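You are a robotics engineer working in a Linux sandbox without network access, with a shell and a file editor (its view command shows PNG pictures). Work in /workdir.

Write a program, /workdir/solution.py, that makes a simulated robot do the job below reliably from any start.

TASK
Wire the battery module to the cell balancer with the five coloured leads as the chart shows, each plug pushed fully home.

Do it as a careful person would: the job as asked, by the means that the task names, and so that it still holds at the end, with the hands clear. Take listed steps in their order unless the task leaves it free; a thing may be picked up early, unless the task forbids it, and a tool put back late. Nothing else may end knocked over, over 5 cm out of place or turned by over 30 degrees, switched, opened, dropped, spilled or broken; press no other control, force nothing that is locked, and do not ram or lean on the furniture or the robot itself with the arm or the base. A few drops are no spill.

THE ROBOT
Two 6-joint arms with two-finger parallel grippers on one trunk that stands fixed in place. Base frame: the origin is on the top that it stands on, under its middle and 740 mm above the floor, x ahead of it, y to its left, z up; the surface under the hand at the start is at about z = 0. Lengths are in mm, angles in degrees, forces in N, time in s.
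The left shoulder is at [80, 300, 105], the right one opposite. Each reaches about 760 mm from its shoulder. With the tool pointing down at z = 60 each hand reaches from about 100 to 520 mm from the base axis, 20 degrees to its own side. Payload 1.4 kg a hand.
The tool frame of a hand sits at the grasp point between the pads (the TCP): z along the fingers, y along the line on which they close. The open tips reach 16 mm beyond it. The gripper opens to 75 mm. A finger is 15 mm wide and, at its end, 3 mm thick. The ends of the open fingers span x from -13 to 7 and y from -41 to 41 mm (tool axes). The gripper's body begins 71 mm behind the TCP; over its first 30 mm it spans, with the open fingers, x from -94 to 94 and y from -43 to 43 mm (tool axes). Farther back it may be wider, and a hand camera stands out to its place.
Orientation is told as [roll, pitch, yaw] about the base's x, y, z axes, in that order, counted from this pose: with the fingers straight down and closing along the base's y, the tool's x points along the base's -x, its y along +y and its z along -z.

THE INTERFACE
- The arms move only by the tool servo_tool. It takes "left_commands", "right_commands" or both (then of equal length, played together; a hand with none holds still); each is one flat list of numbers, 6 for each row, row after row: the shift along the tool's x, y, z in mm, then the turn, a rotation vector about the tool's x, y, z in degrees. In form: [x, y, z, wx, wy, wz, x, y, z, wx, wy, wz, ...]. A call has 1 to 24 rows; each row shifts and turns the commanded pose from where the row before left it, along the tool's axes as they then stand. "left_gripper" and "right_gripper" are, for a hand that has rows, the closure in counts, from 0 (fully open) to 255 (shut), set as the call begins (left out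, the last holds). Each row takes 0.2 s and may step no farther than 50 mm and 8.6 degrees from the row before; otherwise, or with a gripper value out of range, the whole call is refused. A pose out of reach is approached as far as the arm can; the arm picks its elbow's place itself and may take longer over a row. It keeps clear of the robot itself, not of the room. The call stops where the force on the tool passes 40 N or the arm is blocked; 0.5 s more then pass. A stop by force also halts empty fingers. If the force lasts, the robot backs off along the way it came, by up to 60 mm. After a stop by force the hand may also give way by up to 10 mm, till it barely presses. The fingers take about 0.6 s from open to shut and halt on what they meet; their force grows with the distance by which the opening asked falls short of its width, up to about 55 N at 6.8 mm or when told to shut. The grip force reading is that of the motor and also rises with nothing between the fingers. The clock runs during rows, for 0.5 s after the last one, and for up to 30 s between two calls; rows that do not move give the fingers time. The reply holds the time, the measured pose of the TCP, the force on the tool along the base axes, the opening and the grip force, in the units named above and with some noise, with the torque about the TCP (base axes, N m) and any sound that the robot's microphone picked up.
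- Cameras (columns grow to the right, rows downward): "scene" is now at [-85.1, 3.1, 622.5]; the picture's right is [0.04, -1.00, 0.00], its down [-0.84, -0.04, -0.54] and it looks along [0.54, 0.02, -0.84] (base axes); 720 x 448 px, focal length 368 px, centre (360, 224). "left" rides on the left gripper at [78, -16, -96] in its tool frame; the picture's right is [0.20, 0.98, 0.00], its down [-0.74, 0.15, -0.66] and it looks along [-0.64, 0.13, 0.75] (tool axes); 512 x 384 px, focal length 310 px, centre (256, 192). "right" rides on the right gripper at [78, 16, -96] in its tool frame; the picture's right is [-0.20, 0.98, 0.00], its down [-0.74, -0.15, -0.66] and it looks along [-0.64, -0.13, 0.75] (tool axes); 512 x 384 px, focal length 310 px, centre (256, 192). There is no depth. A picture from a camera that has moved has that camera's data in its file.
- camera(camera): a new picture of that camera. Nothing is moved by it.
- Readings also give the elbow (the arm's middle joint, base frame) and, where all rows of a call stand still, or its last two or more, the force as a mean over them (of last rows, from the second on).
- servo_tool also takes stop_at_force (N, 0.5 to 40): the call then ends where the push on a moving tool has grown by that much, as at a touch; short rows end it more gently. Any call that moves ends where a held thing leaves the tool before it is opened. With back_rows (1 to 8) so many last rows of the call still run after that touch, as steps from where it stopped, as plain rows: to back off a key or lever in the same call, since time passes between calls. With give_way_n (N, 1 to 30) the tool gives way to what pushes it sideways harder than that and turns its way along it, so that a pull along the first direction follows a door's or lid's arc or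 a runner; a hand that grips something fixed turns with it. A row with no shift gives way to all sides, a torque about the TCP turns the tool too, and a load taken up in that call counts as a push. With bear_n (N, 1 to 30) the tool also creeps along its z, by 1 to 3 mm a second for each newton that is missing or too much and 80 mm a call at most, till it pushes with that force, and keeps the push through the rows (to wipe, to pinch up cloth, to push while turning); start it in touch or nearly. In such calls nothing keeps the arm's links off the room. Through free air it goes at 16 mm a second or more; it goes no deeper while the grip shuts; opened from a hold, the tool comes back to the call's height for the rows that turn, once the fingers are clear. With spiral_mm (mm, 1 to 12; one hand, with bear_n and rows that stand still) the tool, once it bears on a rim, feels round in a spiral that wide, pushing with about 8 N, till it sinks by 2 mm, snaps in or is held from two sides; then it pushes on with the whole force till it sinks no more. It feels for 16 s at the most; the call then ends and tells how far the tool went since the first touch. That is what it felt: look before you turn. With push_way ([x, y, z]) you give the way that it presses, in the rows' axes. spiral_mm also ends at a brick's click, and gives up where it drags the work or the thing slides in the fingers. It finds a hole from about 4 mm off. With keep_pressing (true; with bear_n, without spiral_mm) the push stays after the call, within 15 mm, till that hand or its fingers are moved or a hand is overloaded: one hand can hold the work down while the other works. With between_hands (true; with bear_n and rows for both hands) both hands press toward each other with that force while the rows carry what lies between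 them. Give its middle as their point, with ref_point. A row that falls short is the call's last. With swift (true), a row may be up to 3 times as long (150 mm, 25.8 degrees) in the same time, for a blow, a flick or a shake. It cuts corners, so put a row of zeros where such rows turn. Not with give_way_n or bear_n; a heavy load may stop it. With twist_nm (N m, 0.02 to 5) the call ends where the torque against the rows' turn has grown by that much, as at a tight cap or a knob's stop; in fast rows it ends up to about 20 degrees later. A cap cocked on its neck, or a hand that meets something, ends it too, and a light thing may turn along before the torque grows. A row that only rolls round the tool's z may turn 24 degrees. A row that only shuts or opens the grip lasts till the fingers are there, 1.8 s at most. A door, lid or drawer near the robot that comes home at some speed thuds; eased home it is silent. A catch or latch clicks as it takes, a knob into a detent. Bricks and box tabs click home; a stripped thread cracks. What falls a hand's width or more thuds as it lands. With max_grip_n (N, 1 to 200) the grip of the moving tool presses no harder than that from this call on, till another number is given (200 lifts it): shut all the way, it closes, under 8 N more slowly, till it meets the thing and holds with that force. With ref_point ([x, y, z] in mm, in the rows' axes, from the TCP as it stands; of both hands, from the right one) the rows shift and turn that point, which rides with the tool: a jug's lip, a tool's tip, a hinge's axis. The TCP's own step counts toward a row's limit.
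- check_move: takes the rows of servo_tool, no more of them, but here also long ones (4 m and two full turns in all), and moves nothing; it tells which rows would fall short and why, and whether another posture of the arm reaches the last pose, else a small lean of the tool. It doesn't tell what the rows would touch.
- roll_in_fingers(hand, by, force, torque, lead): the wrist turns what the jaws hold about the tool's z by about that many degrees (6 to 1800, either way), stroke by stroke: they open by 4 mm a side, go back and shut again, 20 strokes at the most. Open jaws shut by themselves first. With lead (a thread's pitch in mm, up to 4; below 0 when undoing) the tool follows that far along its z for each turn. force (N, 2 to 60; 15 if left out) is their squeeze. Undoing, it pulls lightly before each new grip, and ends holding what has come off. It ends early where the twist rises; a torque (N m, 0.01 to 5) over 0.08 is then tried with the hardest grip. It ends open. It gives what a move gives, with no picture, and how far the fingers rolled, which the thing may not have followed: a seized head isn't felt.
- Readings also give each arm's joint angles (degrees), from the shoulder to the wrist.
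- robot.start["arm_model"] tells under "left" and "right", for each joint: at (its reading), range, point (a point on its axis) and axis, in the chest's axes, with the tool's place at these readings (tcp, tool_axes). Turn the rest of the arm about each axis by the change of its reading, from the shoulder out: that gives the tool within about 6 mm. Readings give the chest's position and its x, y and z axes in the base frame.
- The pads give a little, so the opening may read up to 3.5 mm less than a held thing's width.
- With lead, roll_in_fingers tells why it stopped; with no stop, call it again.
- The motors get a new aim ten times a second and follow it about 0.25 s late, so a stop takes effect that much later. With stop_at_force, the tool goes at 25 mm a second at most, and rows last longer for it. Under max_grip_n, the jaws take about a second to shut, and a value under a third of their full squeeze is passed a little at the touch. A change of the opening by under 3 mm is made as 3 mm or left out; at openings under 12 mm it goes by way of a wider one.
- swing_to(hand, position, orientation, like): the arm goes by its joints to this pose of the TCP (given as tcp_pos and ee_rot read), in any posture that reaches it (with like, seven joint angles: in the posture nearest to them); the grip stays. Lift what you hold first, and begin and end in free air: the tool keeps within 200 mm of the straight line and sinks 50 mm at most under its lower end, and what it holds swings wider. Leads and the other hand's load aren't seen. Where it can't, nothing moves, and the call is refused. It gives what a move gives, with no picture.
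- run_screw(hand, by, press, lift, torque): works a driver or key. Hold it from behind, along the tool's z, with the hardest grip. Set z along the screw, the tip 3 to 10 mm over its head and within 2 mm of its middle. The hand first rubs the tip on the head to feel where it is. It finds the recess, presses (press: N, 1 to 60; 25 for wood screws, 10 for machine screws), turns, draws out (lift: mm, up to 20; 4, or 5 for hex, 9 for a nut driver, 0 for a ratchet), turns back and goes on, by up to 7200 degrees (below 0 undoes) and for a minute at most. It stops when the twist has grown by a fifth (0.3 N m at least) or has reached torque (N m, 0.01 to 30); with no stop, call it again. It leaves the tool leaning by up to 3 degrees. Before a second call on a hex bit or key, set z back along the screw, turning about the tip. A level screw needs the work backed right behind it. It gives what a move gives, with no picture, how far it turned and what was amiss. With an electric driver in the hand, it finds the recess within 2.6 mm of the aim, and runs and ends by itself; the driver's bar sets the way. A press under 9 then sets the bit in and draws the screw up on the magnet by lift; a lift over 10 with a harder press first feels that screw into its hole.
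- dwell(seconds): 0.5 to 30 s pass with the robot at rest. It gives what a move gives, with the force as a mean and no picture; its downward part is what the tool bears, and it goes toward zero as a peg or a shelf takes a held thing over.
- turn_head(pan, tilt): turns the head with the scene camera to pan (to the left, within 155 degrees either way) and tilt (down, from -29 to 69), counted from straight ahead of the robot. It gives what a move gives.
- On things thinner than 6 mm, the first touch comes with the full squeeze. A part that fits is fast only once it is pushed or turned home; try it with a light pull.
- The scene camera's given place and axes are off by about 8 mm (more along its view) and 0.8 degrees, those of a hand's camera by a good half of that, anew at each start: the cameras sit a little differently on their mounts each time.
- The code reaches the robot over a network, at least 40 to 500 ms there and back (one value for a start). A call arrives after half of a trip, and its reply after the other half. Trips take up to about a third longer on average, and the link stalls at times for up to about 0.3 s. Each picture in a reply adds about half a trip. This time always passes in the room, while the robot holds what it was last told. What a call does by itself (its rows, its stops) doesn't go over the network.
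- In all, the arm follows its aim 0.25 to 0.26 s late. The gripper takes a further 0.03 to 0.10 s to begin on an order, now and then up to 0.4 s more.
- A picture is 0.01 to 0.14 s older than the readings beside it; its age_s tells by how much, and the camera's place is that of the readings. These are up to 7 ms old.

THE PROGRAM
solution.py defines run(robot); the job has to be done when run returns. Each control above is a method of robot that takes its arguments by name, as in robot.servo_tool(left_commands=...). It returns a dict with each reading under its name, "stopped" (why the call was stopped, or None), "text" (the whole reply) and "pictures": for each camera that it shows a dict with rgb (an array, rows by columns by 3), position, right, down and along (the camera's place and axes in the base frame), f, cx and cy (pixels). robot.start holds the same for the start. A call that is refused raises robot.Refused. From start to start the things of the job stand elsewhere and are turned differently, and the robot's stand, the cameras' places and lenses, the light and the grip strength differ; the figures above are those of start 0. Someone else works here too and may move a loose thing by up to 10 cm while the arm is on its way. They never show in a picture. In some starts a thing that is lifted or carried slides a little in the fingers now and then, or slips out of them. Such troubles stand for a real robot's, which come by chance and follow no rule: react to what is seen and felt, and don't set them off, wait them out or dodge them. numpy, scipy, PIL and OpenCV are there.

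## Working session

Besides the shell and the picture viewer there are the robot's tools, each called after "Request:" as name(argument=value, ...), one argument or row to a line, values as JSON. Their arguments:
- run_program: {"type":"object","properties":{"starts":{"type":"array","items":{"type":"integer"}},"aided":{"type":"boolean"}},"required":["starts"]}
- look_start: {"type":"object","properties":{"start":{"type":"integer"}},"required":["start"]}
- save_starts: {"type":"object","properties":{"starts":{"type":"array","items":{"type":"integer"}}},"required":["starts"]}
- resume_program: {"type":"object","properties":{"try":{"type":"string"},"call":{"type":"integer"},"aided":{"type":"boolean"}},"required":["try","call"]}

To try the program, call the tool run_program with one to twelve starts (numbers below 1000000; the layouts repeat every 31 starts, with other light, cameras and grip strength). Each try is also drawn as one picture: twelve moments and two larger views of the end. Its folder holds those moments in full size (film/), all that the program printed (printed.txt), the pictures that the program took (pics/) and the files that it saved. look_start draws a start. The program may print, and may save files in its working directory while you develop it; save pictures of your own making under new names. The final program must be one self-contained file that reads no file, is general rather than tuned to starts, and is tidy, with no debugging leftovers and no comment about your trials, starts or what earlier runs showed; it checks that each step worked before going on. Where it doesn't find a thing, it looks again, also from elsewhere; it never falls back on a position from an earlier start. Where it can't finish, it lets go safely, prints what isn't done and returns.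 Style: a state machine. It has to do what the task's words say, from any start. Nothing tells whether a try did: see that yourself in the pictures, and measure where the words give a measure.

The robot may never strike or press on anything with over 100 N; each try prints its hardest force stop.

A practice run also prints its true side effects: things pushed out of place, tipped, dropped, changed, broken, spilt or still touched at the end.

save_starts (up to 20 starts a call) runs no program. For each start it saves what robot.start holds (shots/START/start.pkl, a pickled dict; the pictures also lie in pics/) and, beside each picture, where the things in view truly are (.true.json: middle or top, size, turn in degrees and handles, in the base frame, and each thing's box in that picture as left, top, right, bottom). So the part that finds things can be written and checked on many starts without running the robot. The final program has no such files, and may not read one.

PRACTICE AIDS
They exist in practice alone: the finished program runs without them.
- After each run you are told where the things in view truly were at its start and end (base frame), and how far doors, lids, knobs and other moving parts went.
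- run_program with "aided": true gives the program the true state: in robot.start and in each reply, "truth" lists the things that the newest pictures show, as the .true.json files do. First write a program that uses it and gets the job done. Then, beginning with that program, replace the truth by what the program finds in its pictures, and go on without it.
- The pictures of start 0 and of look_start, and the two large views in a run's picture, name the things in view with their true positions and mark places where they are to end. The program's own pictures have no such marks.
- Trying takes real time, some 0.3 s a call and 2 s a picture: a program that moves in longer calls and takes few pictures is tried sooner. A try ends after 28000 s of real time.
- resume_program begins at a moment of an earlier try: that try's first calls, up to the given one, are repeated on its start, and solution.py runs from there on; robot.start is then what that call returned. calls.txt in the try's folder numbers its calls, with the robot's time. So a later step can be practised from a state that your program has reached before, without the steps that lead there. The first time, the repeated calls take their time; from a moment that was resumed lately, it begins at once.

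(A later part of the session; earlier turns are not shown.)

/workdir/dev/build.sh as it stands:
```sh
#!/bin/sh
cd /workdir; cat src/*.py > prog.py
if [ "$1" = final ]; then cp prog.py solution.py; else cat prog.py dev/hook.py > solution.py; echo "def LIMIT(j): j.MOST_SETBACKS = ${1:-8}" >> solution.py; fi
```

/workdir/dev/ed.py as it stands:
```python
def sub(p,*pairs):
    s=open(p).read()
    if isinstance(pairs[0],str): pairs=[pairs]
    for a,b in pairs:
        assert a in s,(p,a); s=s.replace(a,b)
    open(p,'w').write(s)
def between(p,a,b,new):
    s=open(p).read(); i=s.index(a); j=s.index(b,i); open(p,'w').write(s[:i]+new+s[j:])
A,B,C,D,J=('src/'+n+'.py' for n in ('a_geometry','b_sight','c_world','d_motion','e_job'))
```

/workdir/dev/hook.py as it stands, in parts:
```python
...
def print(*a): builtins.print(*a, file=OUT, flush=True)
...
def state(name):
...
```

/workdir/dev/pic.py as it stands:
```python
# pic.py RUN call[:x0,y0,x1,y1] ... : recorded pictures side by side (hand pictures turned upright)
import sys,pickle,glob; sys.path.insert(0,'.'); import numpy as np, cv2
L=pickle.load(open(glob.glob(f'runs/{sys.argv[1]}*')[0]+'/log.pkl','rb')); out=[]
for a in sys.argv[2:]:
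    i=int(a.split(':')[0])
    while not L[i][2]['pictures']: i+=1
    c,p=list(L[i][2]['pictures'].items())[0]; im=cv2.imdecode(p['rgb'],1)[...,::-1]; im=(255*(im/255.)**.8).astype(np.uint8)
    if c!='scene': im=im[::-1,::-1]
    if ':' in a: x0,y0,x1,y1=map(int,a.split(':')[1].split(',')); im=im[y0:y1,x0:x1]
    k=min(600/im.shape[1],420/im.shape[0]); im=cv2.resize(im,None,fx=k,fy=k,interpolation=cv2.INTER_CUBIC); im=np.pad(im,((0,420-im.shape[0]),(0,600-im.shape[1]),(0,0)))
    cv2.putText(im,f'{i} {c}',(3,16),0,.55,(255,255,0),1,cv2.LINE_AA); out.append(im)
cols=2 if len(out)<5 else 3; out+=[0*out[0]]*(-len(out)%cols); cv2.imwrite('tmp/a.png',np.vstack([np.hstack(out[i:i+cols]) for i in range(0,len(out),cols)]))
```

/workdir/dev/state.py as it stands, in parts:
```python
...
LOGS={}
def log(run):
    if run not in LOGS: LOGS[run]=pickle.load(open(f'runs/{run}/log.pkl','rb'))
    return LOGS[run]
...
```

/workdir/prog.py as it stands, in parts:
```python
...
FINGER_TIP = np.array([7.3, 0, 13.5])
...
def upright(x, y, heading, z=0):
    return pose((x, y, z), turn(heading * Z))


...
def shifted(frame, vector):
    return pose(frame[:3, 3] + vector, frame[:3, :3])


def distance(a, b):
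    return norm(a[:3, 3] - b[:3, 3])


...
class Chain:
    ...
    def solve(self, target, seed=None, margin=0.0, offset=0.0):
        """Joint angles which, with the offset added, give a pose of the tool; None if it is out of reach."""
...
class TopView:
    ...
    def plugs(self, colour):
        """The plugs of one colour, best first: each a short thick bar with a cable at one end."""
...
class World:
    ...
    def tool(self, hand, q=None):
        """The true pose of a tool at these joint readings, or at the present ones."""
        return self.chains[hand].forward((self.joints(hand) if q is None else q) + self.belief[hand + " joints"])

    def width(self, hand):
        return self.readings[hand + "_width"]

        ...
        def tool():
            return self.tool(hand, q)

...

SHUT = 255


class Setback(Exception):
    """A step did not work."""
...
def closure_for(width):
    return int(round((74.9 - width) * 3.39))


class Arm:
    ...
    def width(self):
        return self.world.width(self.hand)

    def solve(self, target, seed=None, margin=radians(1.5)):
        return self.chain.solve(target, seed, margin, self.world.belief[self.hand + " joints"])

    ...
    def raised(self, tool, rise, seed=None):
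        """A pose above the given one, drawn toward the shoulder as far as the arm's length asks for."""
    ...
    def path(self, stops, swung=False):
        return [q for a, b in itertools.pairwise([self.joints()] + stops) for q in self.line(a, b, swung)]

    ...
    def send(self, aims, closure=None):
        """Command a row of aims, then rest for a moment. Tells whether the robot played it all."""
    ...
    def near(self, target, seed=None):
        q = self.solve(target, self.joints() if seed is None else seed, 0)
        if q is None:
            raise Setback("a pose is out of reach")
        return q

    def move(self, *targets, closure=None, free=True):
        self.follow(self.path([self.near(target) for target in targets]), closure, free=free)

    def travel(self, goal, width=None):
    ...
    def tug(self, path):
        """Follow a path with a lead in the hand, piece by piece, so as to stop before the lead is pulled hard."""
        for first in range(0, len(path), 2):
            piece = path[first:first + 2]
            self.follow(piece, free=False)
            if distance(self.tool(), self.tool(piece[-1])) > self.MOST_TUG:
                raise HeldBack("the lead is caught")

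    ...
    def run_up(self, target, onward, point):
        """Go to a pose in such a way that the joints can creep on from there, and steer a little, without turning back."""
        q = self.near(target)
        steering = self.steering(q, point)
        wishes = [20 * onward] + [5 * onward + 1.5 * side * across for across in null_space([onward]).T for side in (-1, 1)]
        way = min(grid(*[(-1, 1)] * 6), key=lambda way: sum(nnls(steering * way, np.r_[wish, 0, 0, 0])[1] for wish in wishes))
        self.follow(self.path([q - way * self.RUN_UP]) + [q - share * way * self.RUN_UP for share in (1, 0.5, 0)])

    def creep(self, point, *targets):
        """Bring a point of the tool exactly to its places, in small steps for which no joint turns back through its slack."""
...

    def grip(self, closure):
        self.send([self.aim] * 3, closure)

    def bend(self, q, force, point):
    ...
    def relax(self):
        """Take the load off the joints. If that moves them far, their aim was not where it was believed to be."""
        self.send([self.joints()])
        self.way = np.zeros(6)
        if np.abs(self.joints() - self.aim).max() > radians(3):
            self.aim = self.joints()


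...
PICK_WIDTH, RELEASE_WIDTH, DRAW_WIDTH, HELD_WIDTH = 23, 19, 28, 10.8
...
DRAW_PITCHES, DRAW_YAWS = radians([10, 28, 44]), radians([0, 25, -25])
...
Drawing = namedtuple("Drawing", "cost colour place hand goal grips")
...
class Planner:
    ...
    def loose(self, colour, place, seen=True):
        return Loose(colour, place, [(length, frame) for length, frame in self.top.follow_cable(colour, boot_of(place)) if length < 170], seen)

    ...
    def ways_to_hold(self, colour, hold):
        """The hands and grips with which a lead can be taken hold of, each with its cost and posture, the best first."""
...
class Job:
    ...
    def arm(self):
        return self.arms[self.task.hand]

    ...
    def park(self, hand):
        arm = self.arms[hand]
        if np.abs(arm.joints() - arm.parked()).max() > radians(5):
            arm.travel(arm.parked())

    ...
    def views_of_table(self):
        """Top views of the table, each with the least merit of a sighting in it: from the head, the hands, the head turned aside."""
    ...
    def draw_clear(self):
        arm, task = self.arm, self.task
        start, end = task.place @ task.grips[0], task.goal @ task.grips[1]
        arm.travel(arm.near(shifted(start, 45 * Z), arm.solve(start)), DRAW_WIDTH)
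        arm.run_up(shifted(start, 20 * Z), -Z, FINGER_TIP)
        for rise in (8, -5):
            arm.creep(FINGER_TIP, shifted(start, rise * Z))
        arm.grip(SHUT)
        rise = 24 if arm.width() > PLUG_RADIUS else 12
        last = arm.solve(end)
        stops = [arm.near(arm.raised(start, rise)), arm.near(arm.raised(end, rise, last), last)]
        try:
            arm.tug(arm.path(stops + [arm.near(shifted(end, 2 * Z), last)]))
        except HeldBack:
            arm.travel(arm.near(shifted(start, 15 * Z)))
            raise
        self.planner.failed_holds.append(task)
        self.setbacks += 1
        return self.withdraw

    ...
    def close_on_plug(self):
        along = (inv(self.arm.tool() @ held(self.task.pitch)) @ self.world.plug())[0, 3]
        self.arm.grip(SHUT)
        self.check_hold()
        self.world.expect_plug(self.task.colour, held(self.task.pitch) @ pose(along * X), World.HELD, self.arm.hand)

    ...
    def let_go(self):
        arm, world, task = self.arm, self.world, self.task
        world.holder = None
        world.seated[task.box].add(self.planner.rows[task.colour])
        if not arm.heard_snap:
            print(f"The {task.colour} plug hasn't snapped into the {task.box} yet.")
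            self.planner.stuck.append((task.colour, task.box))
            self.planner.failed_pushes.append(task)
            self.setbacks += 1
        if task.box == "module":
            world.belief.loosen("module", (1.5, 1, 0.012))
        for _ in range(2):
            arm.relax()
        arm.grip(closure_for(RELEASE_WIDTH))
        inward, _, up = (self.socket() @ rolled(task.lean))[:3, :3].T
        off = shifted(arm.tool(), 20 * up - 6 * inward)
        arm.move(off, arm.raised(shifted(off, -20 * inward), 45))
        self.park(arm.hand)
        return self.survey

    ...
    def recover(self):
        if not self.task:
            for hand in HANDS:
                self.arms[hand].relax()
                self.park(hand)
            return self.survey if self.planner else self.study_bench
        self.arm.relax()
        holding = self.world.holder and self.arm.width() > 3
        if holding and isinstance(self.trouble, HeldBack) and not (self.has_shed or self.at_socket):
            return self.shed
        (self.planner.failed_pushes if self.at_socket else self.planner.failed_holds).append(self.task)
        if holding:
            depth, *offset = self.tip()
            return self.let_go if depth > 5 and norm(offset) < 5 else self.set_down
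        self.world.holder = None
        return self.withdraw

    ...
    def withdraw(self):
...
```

View /workdir/tmp/b.png

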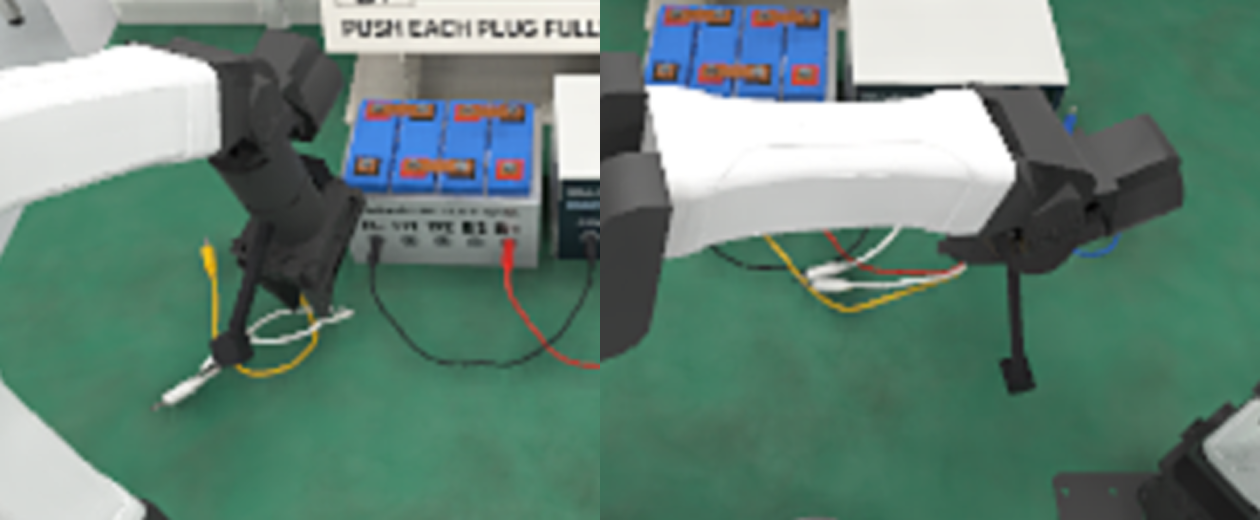

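```bash
cd /workdir && python3 dev/pic.py 026_start130 198 217 230 271 300 321
```

```text
(no output)
```

View /workdir/tmp/a.png

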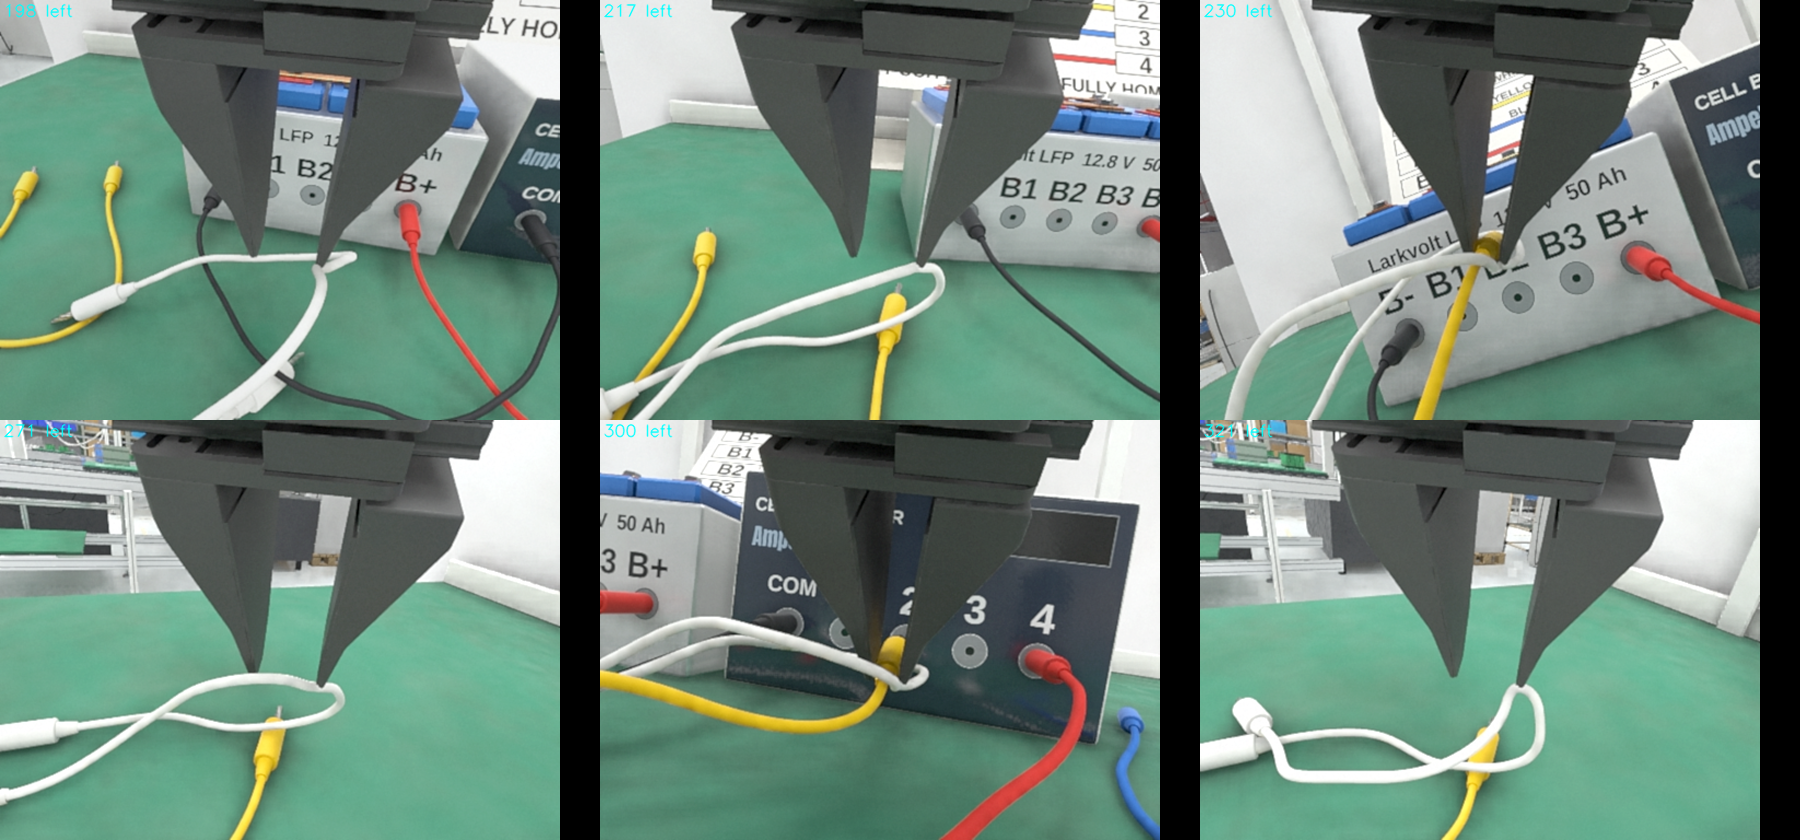

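```bash
cd /workdir && python3 - <<'EOF'
import sys; sys.path.insert(0,'dev')
from state import *
import state
for run,i,c in (('024_start88',86,'black'),('024_start87',158,'white'),('026_start149',177,'white'),('025_start118',176,'white'),('024_start92',85,'red'),('023_start72',129,'black'),('024_start92',103,'red')):
    L=log(run); hand='left' if 'left_gripper' in L[i][1] else 'right'; j=i+1
    while L[j][1].get(hand+'_gripper') is None: j+=1
    print(run)
    for k in (i-1,i,j-1,j,j+1,j+2):
        r=L[k][2]
        if 'time' in r: print('  ',k,r[hand+'_tcp_pos'],np.round(r[hand+'_ee_rot']),r[hand+'_width'],[np.round(t['centre']).astype(int).tolist() for t in r.get('truth',[]) if c in t['name']])
    state.LOGS.clear()
EOF
```

```text
024_start88
   85 [185.8, 44.3, 22.8] [  4. -13.  46.] 28.1 [[233, -8, 6], [316, 109, 6], [331, -46, 7]]
   86 [183.3, 47.2, 22.8] [  5. -13.  46.] 1.9 [[231, -5, 6], [316, 109, 6], [331, -46, 7]]
   93 [133.6, 138.4, 25.9] [ 4. -8.  5.] 1.6 [[208, 68, 7], [289, 105, 6], [309, -28, 17]]
   94 [134.5, 130.0, 25.7] [ 3. -8.  5.] 23.5 [[210, 53, 5], [292, 105, 6], [319, -36, 9]]
   95 [129.4, 129.9, 99.0] [ 2. -7.  6.] 23.5 [[202, 58, 50], [266, 107, 8], [312, -34, 23]]
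   96 [357.8, -350.2, 147.8] [ 10. -20. -39.] 23.5 [[208, 20, 6], [289, 103, 6], [322, -41, 8]]
024_start87
   157 [192.3, -77.3, 18.3] [ -0. -10. 123.] 28.6 [[243, -67, 4], [318, -156, 8], [292, -126, 6]]
   158 [188.9, -79.7, 18.1] [  1. -10. 123.] 2.2 [[238, -69, 4], [318, -156, 7], [289, -125, 6]]
   164 [98.8, -133.3, 18.7] [ -1. -10. 155.] 1.1 [[177, -116, 7], [321, -147, 9], [210, -142, 6]]
   165 [98.9, -133.5, 19.8] [ -1. -10. 155.] 23.2 [[182, -109, 3], [322, -148, 7], [213, -143, 6]]
   166 [99.6, -132.4, 90.7] [ -1. -10. 155.] 23.2 [[206, -72, 3], [322, -148, 7], [221, -146, 6]]
   167 [269.4, -257.0, 143.2] [ -6. -14.  47.] 23.2 [[206, -72, 3], [322, -148, 7], [221, -146, 6]]
026_start149
   176 [209.4, -76.3, 18.5] [  1.  -8. -35.] 27.9 [[240, -67, 4], [316, -153, 8], [292, -126, 6]]
   177 [210.1, -77.1, 18.5] [  1.  -8. -35.] 1.6 [[241, -67, 4], [316, -153, 7], [291, -126, 6]]
   183 [109.2, -108.9, 20.8] [  2.  -8. -13.] 1.2 [[182, -98, 4], [325, -145, 7], [195, -139, 6]]
   184 [108.1, -116.5, 20.7] [ -0.  -8. -13.] 23.2 [[183, -98, 3], [325, -146, 7], [194, -140, 6]]
   185 [109.1, -117.1, 89.4] [  1.  -8. -13.] 23.2 [[182, -103, 35], [325, -146, 7], [171, -153, 14]]
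   186 [341.0, 341.9, 140.1] [ -5. -15.  34.] 23.2 [[200, -71, 3], [325, -146, 7], [181, -160, 6]]
025_start118
   175 [208.4, -69.4, 18.1] [  1.  -8. -41.] 28.3 [[244, -67, 5], [315, -159, 8], [293, -126, 6]]
   176 [208.1, -71.6, 18.2] [  0.  -8. -41.] 1.6 [[244, -68, 5], [315, -159, 8], [292, -126, 6]]
   182 [132.4, -91.3, 19.8] [  2.  -8. -18.] 1.4 [[199, -86, 4], [310, -159, 7], [222, -126, 6]]
   183 [131.1, -99.3, 19.8] [ -0.  -8. -18.] 23.2 [[201, -85, 4], [311, -159, 7], [222, -127, 6]]
   184 [132.2, -97.6, 88.6] [  1.  -7. -18.] 23.2 [[198, -89, 33], [314, -158, 7], [197, -138, 13]]
   185 [299.1, 397.7, 137.6] [ -4. -16.  39.] 23.2 [[217, -62, 3], [314, -159, 7], [204, -146, 6]]
024_start92
   84 [240.1, -72.8, 19.4] [ -1. -11. -13.] 28.6 [[269, -40, 6], [382, -78, 7], [342, -77, 6]]
   85 [240.7, -69.8, 19.2] [ -1. -11. -13.] 2.4 [[269, -40, 6], [382, -78, 7], [342, -78, 6]]
   92 [98.3, 68.6, 19.3] [ -1. -11. -45.] 2.2 [[187, 42, 5], [321, -53, 8], [179, 6, 6]]
   93 [96.9, 65.8, 19.6] [ -2. -11. -45.] 23.3 [[192, 45, 4], [320, -54, 8], [180, 5, 6]]
   94 [97.5, 66.9, 93.5] [ -2. -11. -45.] 23.3 [[187, 44, 43], [318, -53, 10], [163, 18, 14]]
   95 [201.4, 483.5, 166.9] [ -2. -24.  53.] 23.3 [[224, 68, 3], [316, -56, 6], [193, 11, 6]]
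023_start72
   128 [188.4, 37.9, 22.5] [  3. -12.  43.] 28.2 [[240, -3, 4], [306, 105, 6], [351, -5, 7]]
   129 [187.4, 39.7, 22.4] [  3. -12.  43.] 2.1 [[239, -2, 4], [307, 105, 6], [351, -5, 7]]
   136 [131.3, 134.7, 25.3] [ 4. -9. -1.] 2.1 [[201, 71, 4], [276, 102, 6], [313, -27, 8]]
   137 [131.0, 130.9, 25.3] [ 3. -9. -1.] 22.9 [[201, 59, 4], [277, 102, 6], [317, -33, 7]]
   138 [132.5, 130.1, 96.2] [ 2. -9. -1.] 23.2 [[199, 64, 41], [258, 105, 8], [314, -32, 8]]
   139 [351.5, -351.1, 141.6] [  8. -18. -39.] 23.1 [[191, 33, 4], [261, 105, 6], [320, -33, 7]]
024_start92
   102 [236.9, 103.4, 24.4] [ -5. -28. 140.] 27.7 [[224, 68, 3], [316, -56, 6], [193, 11, 6]]
   103 [236.9, 103.6, 24.5] [ -5. -28. 140.] 0.4 [[223, 66, 3], [317, -58, 6], [193, 11, 6]]
   110 [117.0, 34.8, 22.8] [  -5.  -26. -176.] 0.0 [[144, 20, 10], [286, -11, 6], [184, 4, 6]]
   111 [116.7, 34.1, 22.6] [  -4.  -26. -176.] 23.1 [[145, 29, 7], [285, -10, 6], [182, 6, 6]]
   112 [118.3, 32.9, 96.2] [  -4.  -26. -176.] 23.1 [[146, 8, 9], [290, -19, 6], [175, -6, 6]]
   113 [309.8, -220.4, 152.0] [ -3. -16.  55.] 23.1 [[146, 8, 9], [290, -19, 6], [175, -6, 6]]
```

```bash
cd /workdir && cat > dev/e9.py <<'EOF'

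def LIMIT(j):
    trials = [(p, c) for c in (249, 246, 252) for p in (44, 28, 10)] * 2
    def lead(colour): return np.array(next((t['centre'] for t in j.robot.truth if t['name'] == colour + ' balance lead'), [np.nan] * 3))
    def survey():
        global DRAW_PITCHES
        P = j.planner
        for n, (pitch, closure) in enumerate(trials):
            colour = ('yellow', 'blue')[n % 2]
            top, _ = next(j.views_of_table()); seen = top.plugs(colour)
            if not seen: print('== EXP none', colour); continue
            plug = P.loose(colour, seen[0].frame); DRAW_PITCHES = radians([pitch])
            holds = [(h, w[0]) for l, h in plug.cable[::-1] if 60 < l < 150 and (w := P.ways_to_hold(colour, h))]
            if not holds: print('== EXP no hold', colour, pitch); continue
            hold, (_, arm, grip, yaw, q) = holds[0]; start = hold @ upright(0, 0, yaw) @ grip
            home = np.array([240, 250 * arm.side, 6]) + (30 if n % 4 < 2 else -30) * X - hold[:3, 3]; end = shifted(start, home * min(1, 60 / norm(home)) * (1, 1, 0))
            j.task = Drawing(0, colour, hold, arm.hand, None, None)
            try:
                arm.travel(arm.near(shifted(start, 45 * Z), arm.solve(start)), DRAW_WIDTH); arm.run_up(shifted(start, 20 * Z), -Z, FINGER_TIP)
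                for rise in (8, -5): arm.creep(FINGER_TIP, shifted(start, rise * Z))
                a = lead(colour); arm.grip(closure); w = arm.width(); f = j.world.readings[arm.hand + '_finger_force']; b = lead(colour)
                arm.tug(arm.path([arm.near(arm.raised(start, 12)), arm.near(arm.raised(end, 12)), arm.near(shifted(end, 2 * Z))])); c = lead(colour); w2 = arm.width()
                arm.grip(closure_for(PICK_WIDTH)); d = lead(colour); arm.move(arm.raised(arm.tool(), 70)); e = lead(colour)
                print(f'== EXP {colour} pitch {pitch} closure {closure} w {w} {w2} f {f} shut {norm(b-a):.0f} tow {norm(c-b):.0f}/{distance(start,end):.0f} open {norm(d-c):.0f} z {e[2]:.0f}')
            except Setback as t: print('== EXP', pitch, closure, t); arm.relax(); j.withdraw()
            j.park(arm.hand)
    j.survey = survey
EOF
cat prog.py dev/hook.py dev/e9.py > solution.py
```

```text
(no output)
```

Request:
run_program(
  starts=[130,139,144],
  aided=true,
)

```text
start 130: the program ran to its end; ended at 570 s after 262 calls; force stops 0; side effects: none; picture: runs/027_start130/film.png
truly, at the start (base frame, mm): black balance lead middle [207.0, 124.0, 2.0]; black banana plug middle [317.0, 133.0, 6.0], turned -104.0 degrees; black banana plug middle [300.0, 65.0, 6.0], turned -104.0 degrees; white balance lead middle [232.0, -160.0, 2.0]; white banana plug middle [333.0, -116.0, 6.0], turned -86.0 degrees; white banana plug middle [338.0, -186.0, 6.0], turned -86.0 degrees; yellow balance lead middle [340.0, 255.0, 2.0]; yellow banana plug middle [418.0, 333.0, 6.0], turned -64.0 degrees; yellow banana plug middle [449.0, 270.0, 6.0], turned -64.0 degrees; blue balance lead middle [368.0, -277.0, 2.0]; blue banana plug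 middle [477.0, -287.0, 6.0], turned -114.0 degrees; blue banana plug middle [449.0, -351.0, 6.0], turned -114.0 degrees; red balance lead middle [201.0, -24.0, 2.0]; red banana plug middle [299.0, 24.0, 6.0], turned -82.0 degrees; red banana plug middle [309.0, -45.0, 6.0], turned -82.0 degrees; tapped module middle [481.0, 81.0, 57.0], turned -92.0 degrees
truly, at the end (base frame, mm): black balance lead middle [202.0, 76.0, 2.0]; black banana plug middle [309.0, 80.0, 6.0], turned -99.0 degrees; black banana plug middle [299.0, 65.0, 6.0], turned -85.0 degrees; white balance lead middle [234.0, -126.0, 2.0]; white banana plug middle [333.0, -117.0, 6.0], turned -99.0 degrees; white banana plug middle [342.0, -156.0, 6.0], turned -95.0 degrees; yellow balance lead middle [250.0, 200.0, 2.0]; yellow banana plug middle [320.0, 289.0, 6.0], turned -55.0 degrees; yellow banana plug middle [356.0, 223.0, 6.0], turned -60.0 degrees; blue balance lead middle [313.0, -247.0, 3.0]; blue banana plug middle [409.0, -262.0, 6.0], turned -129.0 degrees; blue banana plug middle [404.0, -318.0, 6.0], turned -108.0 degrees; red balance lead middle [201.0, -24.0, 2.0]; red banana plug middle [299.0, 24.0, 6.0], turned -82.0 degrees; red banana plug middle [309.0, -45.0, 6.0], turned -82.0 degrees
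seated 0 setbacks 0

start 139: the program ran to its end; ended at 647 s after 286 calls; force stops 0; side effects: none; picture: runs/027_start139/film.png
truly, at the start (base frame, mm): black balance lead middle [229.0, 74.0, 2.0]; black banana plug middle [331.0, 106.0, 6.0], turned -88.0 degrees; black banana plug middle [335.0, 36.0, 6.0], turned -96.0 degrees; white balance lead middle [258.0, -191.0, 2.0]; white banana plug middle [337.0, -115.0, 6.0], turned -65.0 degrees; white banana plug middle [367.0, -179.0, 6.0], turned -65.0 degrees; yellow balance lead middle [247.0, 235.0, 2.0]; yellow banana plug middle [348.0, 280.0, 6.0], turned -85.0 degrees; yellow banana plug middle [354.0, 210.0, 6.0], turned -85.0 degrees; blue balance lead middle [284.0, -350.0, 2.0]; blue banana plug middle [372.0, -285.0, 6.0], turned -72.0 degrees; blue banana plug middle [394.0, -351.0, 6.0], turned -72.0 degrees; red balance lead middle [251.0, -30.0, 2.0]; red banana plug middle [355.0, 5.0, 6.0], turned -90.0 degrees; red banana plug middle [355.0, -65.0, 6.0], turned -90.0 degrees; tapped module middle [469.0, 81.0, 57.0], turned -89.0 degrees
truly, at the end (base frame, mm): black balance lead middle [230.0, 86.0, 3.0]; black banana plug middle [329.0, 103.0, 6.0], turned -92.0 degrees; black banana plug middle [336.0, 37.0, 6.0], turned -107.0 degrees; white balance lead middle [256.0, -121.0, 2.0]; white banana plug middle [349.0, -114.0, 6.0], turned -104.0 degrees; white banana plug middle [366.0, -161.0, 6.0], turned -108.0 degrees; yellow balance lead middle [268.0, 179.0, 3.0]; yellow banana plug middle [332.0, 273.0, 6.0], turned -53.0 degrees; yellow banana plug middle [364.0, 216.0, 6.0], turned -45.0 degrees; blue balance lead middle [260.0, -84.0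, 6.0]; blue banana plug middle [316.0, -168.0, 7.0], turned -161.0 degrees; blue banana plug middle [277.0, -196.0, 6.0], turned -163.0 degrees; red balance lead middle [249.0, 0.0, 2.0]; red banana plug middle [353.0, 3.0, 6.0], turned -101.0 degrees; red banana plug middle [349.0, -53.0, 6.0], turned -112.0 degrees
seated 0 setbacks 0

start 144: the program ran to its end; ended at 625 s after 280 calls; force stops 0; side effects: none; picture: runs/027_start144/film.png
truly, at the start (base frame, mm): black balance lead middle [236.0, 74.0, 2.0]; black banana plug middle [328.0, 134.0, 6.0], turned -76.0 degrees; black banana plug middle [345.0, 66.0, 6.0], turned -76.0 degrees; white balance lead middle [202.0, -111.0, 4.0]; white banana plug middle [311.0, -103.0, 6.0], turned -100.0 degrees; white banana plug middle [295.0, -169.0, 6.0], turned -108.0 degrees; yellow balance lead middle [304.0, 284.0, 2.0]; yellow banana plug middle [414.0, 291.0, 6.0], turned -105.0 degrees; yellow banana plug middle [396.0, 224.0, 6.0], turned -105.0 degrees; blue balance lead middle [308.0, -286.0, 2.0]; blue banana plug middle [418.0, -292.0, 6.0], turned -112.0 degrees; blue banana plug middle [392.0, -357.0, 6.0], turned -112.0 degrees; red balance lead middle [234.0, -37.0, 2.0]; red banana plug middle [333.0, 10.0, 6.0], turned -83.0 degrees; red banana plug middle [341.0, -59.0, 6.0], turned -84.0 degrees; tapped module middle [478.0, 82.0, 57.0], turned -95.0 degrees
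truly, at the end (base frame, mm): black balance lead middle [236.0, 77.0, 2.0]; black banana plug middle [331.0, 127.0, 6.0], turned -78.0 degrees; black banana plug middle [345.0, 66.0, 6.0], turned -79.0 degrees; white balance lead middle [218.0, -30.0, 4.0]; white banana plug middle [321.0, -43.0, 6.0], turned -118.0 degrees; white banana plug middle [284.0, -135.0, 6.0], turned -143.0 degrees; yellow balance lead middle [299.0, 212.0, 3.0]; yellow banana plug middle [412.0, 290.0, 6.0], turned -63.0 degrees; yellow banana plug middle [384.0, 174.0, 6.0], turned -75.0 degrees; blue balance lead middle [243.0, 16.0, 9.0]; blue banana plug middle [305.0, -71.0, 7.0], turned -164.0 degrees; blue banana plug middle [225.0, -100.0, 6.0], turned -178.0 degrees; red balance lead middle [245.0, 15.0, 4.0]; red banana plug middle [335.0, 26.0, 6.0], turned -122.0 degrees; red banana plug middle [352.0, -28.0, 6.0], turned -91.0 degrees
seated 0 setbacks 0
```

```bash
cd /workdir && cat runs/027*/out.txt | grep -E "EXP|Error|Traceback" | sort -k5,5n -k7,7n | cut -c7-
```

```text
 10 249 a pose is out of reach
 28 246 a pose is out of reach
 28 246 a pose is out of reach
 28 252 a pose is out of reach
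 44 249 the arm was stopped
 44 249 the arm was stopped
 blue pitch 10 closure 246 w 3.4 3.2 f 7.3 shut 9 tow 19/18 open 3 z 2
 blue pitch 10 closure 246 w 3.5 3.1 f 7.5 shut 7 tow 35/45 open 1 z 2
 blue pitch 10 closure 246 w 3.7 3.3 f 5.7 shut 5 tow 22/38 open 2 z 3
 yellow pitch 10 closure 246 w 3.2 3.2 f 4.8 shut 2 tow 27/41 open 1 z 3
 yellow pitch 10 closure 246 w 3.3 3.0 f 9.0 shut 2 tow 46/60 open 3 z 2
 yellow pitch 10 closure 246 w 3.5 3.1 f 4.5 shut 1 tow 44/60 open 1 z 3
 blue pitch 10 closure 249 w 2.0 2.0 f 45.7 shut 4 tow 38/60 open 6 z 7
 blue pitch 10 closure 249 w 3.3 3.3 f 9.1 shut 5 tow 44/60 open 1 z 3
 yellow pitch 10 closure 249 w 2.0 2.0 f 56.1 shut 1 tow 25/41 open 1 z 2
 yellow pitch 10 closure 249 w 2.1 2.1 f 51.7 shut 8 tow 22/22 open 1 z 2
 yellow pitch 10 closure 249 w 2.2 2.2 f 57.6 shut 10 tow 51/60 open 1 z 2
 blue pitch 10 closure 252 w 1.8 1.8 f 51.7 shut 9 tow 48/60 open 2 z 6
 blue pitch 10 closure 252 w 1.9 1.9 f 58.3 shut 6 tow 50/60 open 2 z 3
 blue pitch 10 closure 252 w 2.4 2.4 f 57.2 shut 4 tow 50/60 open 5 z 9
 yellow pitch 10 closure 252 w 1.5 1.5 f 58.1 shut 7 tow 52/60 open 3 z 2
 yellow pitch 10 closure 252 w 1.8 1.8 f 52.0 shut 5 tow 48/60 open 1 z 3
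 yellow pitch 10 closure 252 w 1.8 2.0 f 56.7 shut 1 tow 38/60 open 1 z 3
 blue pitch 28 closure 246 w 3.4 3.4 f 7.2 shut 7 tow 51/60 open 4 z 7
 blue pitch 28 closure 246 w 3.5 3.1 f 5.5 shut 4 tow 48/60 open 1 z 5
 yellow pitch 28 closure 246 w 3.1 3.1 f 6.8 shut 4 tow 45/60 open 2 z 2
 yellow pitch 28 closure 246 w 3.3 3.3 f 4.6 shut 3 tow 45/60 open 1 z 4
 blue pitch 28 closure 249 w 0.0 2.6 f 45.7 shut 15 tow 34/50 open 1 z 3
 blue pitch 28 closure 249 w 2.8 2.8 f 5.1 shut 2 tow 50/60 open 2 z 2
 blue pitch 28 closure 249 w 3.2 3.2 f 7.4 shut 4 tow 16/19 open 1 z 2
 yellow pitch 28 closure 249 w 2.8 2.6 f 8.4 shut 4 tow 34/46 open 0 z 3
 yellow pitch 28 closure 249 w 2.8 2.8 f 9.5 shut 3 tow 44/60 open 1 z 4
 yellow pitch 28 closure 249 w 3.0 3.0 f 9.5 shut 7 tow 41/60 open 1 z 2
 blue pitch 28 closure 252 w 0.0 0.0 f 41.2 shut 8 tow 51/60 open 9 z 4
 blue pitch 28 closure 252 w 0.0 0.0 f 44.1 shut 9 tow 56/60 open 8 z 3
 yellow pitch 28 closure 252 w 0.0 0.0 f 39.7 shut 4 tow 48/60 open 3 z 3
 yellow pitch 28 closure 252 w 0.0 0.0 f 45.3 shut 9 tow 41/60 open 1 z 2
 yellow pitch 28 closure 252 w 0.3 0.0 f 52.3 shut 6 tow 42/60 open 8 z 3
 blue pitch 44 closure 246 w 2.8 2.8 f 5.4 shut 7 tow 51/60 open 5 z 2
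 blue pitch 44 closure 246 w 3.0 3.0 f 4.6 shut 8 tow 42/60 open 5 z 3
 blue pitch 44 closure 246 w 3.1 3.1 f 4.5 shut 1 tow 43/60 open 5 z 2
 yellow pitch 44 closure 246 w 2.8 2.8 f 6.1 shut 3 tow 42/60 open 1 z 3
 yellow pitch 44 closure 246 w 3.0 3.0 f 4.2 shut 3 tow 43/60 open 2 z 2
 yellow pitch 44 closure 246 w 3.1 3.1 f 6.0 shut 3 tow 46/60 open 4 z 3
 blue pitch 44 closure 249 w 2.8 2.8 f 8.0 shut 2 tow 39/60 open 10 z 4
 blue pitch 44 closure 249 w 2.8 2.8 f 8.9 shut 3 tow 42/60 open 7 z 4
 yellow pitch 44 closure 249 w 2.1 2.1 f 0.1 shut 5 tow 19/60 open 3 z 2
 yellow pitch 44 closure 249 w 2.8 2.8 f 7.0 shut 1 tow 39/60 open 3 z 2
 blue pitch 44 closure 252 w 0.4 0.4 f 57.8 shut 4 tow 39/60 open 1 z 3
 blue pitch 44 closure 252 w 1.2 1.2 f 57.1 shut 1 tow 52/60 open 7 z 8
 blue pitch 44 closure 252 w 1.4 1.4 f 51.9 shut 1 tow 45/60 open 3 z 6
 yellow pitch 44 closure 252 w 0.0 0.0 f 41.8 shut 6 tow 48/60 open 12 z 3
 yellow pitch 44 closure 252 w 0.3 0.3 f 52.1 shut 4 tow 47/60 open 6 z 4
 yellow pitch 44 closure 252 w 1.9 1.9 f 57.7 shut 2 tow 56/60 open 4 z 4
```

```bash
cd /workdir && grep -n "SHUT" src/*.py; cat > tmp/e1.py <<'EOF'
import sys; sys.path.insert(0,'dev')
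from ed import *
sub(D,'''SHUT = 255


class Setback''','''# The gap that the fingers are told to close to. A barrel then gets the full squeeze, a thin cable only a light one.
PINCH_WIDTH = 2.3


class Setback''')
sub(D,'''    def grip(self, closure):
        self.send([self.aim] * 3, closure)
''','''    def grip(self, width):
        self.send([self.aim] * 3, closure_for(width))
''')
sub(J,('''        arm.grip(SHUT)
        rise''','''        arm.grip(PINCH_WIDTH)
        if arm.width() < PINCH_WIDTH + 0.2:
            raise Setback("the fingers don't have the lead")
        rise'''),('self.arm.grip(SHUT)','self.arm.grip(PINCH_WIDTH)'),('arm.grip(closure_for(RELEASE_WIDTH))','arm.grip(RELEASE_WIDTH)'),('arm.grip(closure_for(PICK_WIDTH))','arm.grip(PICK_WIDTH)'),
('holding = self.world.holder and self.arm.width() > 3','holding = self.world.holder and self.arm.width() > PINCH_WIDTH + 0.5'))
EOF
python3 tmp/e1.py; grep -n -B14 -A3 "hasn't snapped" runs/026_start148/out.txt runs/026_start149/out.txt runs/026_start144/out.txt | grep -v "fit\[" | cut -d/ -f3- | cut -c8-185
```

```text
src/d_motion.py:3:SHUT = 255
src/e_job.py:482:        arm.grip(SHUT)
src/e_job.py:530:        self.arm.grip(SHUT)
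-1142-      looked tip [-17.4  -0.2   1. ] true [-18.    1.    0.4] p-3 h0
-1143-      creep err [ 1.7 -0.4  0.2] tip [-7.3 -0.5  0.5] true [-8.   0.5  0.4] p-3 h1
-1146-      looked tip [-6.9 -0.7  0.5] true [-8.   0.5  0.4] p-3 h1
-1147-      creep err [-1.9 -0.3 -1.1] tip [-5.9 -0.2 -0.8] true [-6.1  1.  -0.6] p-3 h2
-1148-      creep err [-1.8 -0.3 -0.2] tip [ 6.2 -0.3  0.1] true [4.9 1.  0.4] p-3 h2
-1149-      push (4, 0, 0) tip [10.6 -0.9  0.3] true [9.  0.5 0. ] p-0 h1 F [-9.6, -1.7, 0.6] bend [-4.5  2.2]
-1150-      push (10, 0, 0) tip [15.5 -2.2  0.9] true [13.   0.5  0.5] p-1 h1 F [-15.4, -0.9, 0.0] bend [-9.2  5.1]
-1151-    feel (0, 0.3) True tip [15.5 -2.2  0.9] true [13.   0.5  0.5] p-1 h1
-1152-[530] t=869.7 push_home
-1153-      push (15, 0, 0) tip [18.1 -2.9  1.5] true [14.   0.5  0.5] p-1 h1 F [-37.8, -4.7, 3.7] bend [-14.1   7.4]
-1154-     tip [18.1 -2.9  1.5] true [14.   0.5  0.5] p-1 h1 w 10.4 [ 1.1 -0.  -0.1] [-2.2 -0. ]
-1155-[531] t=870.8 let_go
:1156:The blue plug hasn't snapped into the balancer yet.
-1157-      move n=7 at [ 373.2 -184.1  106.6] err [-0.5  1.1 -0.7] 
-1158-      move n=18 at [ 193.8 -490.9  169.4] err [ 1.9 -2.5 -0.6] 
-1159-[536] t=881.8 survey

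-354-      creep err [-0.2 -0.3  0.2] tip [-4.2 -0.3  0.5] true [-6.1 -0.5 -1.9] p4 h-1
-355-      creep err [-5.1 -0.3  0.9] tip [ 2.9 -0.3  1.2] true [ 0.9 -1.  -1.9] p4 h-2
-356-      push (4, 0, 0) tip [8.5 0.2 3.1] true [ 5.9 -0.5  0.1] p4 h-1 F [-9.6, 3.5, -0.1] bend [-4.6  2.4]
-357-      push (10, 0, 0) tip [15.1  0.2  3.2] true [11.  -0.5 -0.4] p3 h-1 F [-14.3, 4.5, -0.6] bend [-9.   5.1]
-358-    feel (0, 0.3) True tip [15.1  0.2  3.2] true [11.  -0.5 -0.4] p3 h-1
-359-[143] t=264.8 push_home
-360-      push (15, 0, 0) tip [16.7  0.3  3.5] true [11.  -0.5 -0.4] p3 h-1 F [-22.6, 4.6, 0.0] bend [-13.5   7.7]
-361-      push (20, 0, 0) tip [17.6  0.1  3.9] true [11.  -0.5 -0.4] p3 h-1 F [-25.7, 1.7, 0.7] bend [-17.7  10.7]
-362-      push (24, 0, 0) tip [18.7  0.4  3.8] true [11.  -0.5 -0.4] p3 h-1 F [-30.9, 3.1, 1.6] bend [-21.3  13. ]
-363-      push (27, 0, 0) tip [19.3  0.7  4.1] true [11.  -0.5 -0.4] p3 h-1 F [-33.1, 2.3, 2.0] bend [-23.9  15. ]
-364-      !! stop stopped in row 2 (left hand): the force on the tool passed its limit at 40 N (the readings are from after the 
-365-      push (np.float64(29.75996389893657), 0, 0) tip [13.2  0.9  1.8] true [12.  -0.5 -0.4] p3 h-1 F [-1.8, 2.5, -2.0] bend [0. 0.]
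-366-     tip [13.2  0.9  1.8] true [12.  -0.5 -0.4] p3 h-1 w 10.8 [0.9 0.1 0.7] [ 7.3 -0.2]
-367-[148] t=270.6 let_go
:368:The black plug hasn't snapped into the balancer yet.
-369-      move n=5 at [379.5 -25.5 115.2] err [ 2.6 -1.3 -4.2] 
-370-      move n=21 at [191.6 486.9 165. ] err [-0.3 -1.5 -5. ] 
-371-[154] t=283.1 survey
```

```bash
cd /workdir && sh dev/build.sh 16 && python3 -c "import prog" && rm -rf runs/01[0-9]* runs/00* && echo ok
```

```text
ok
```

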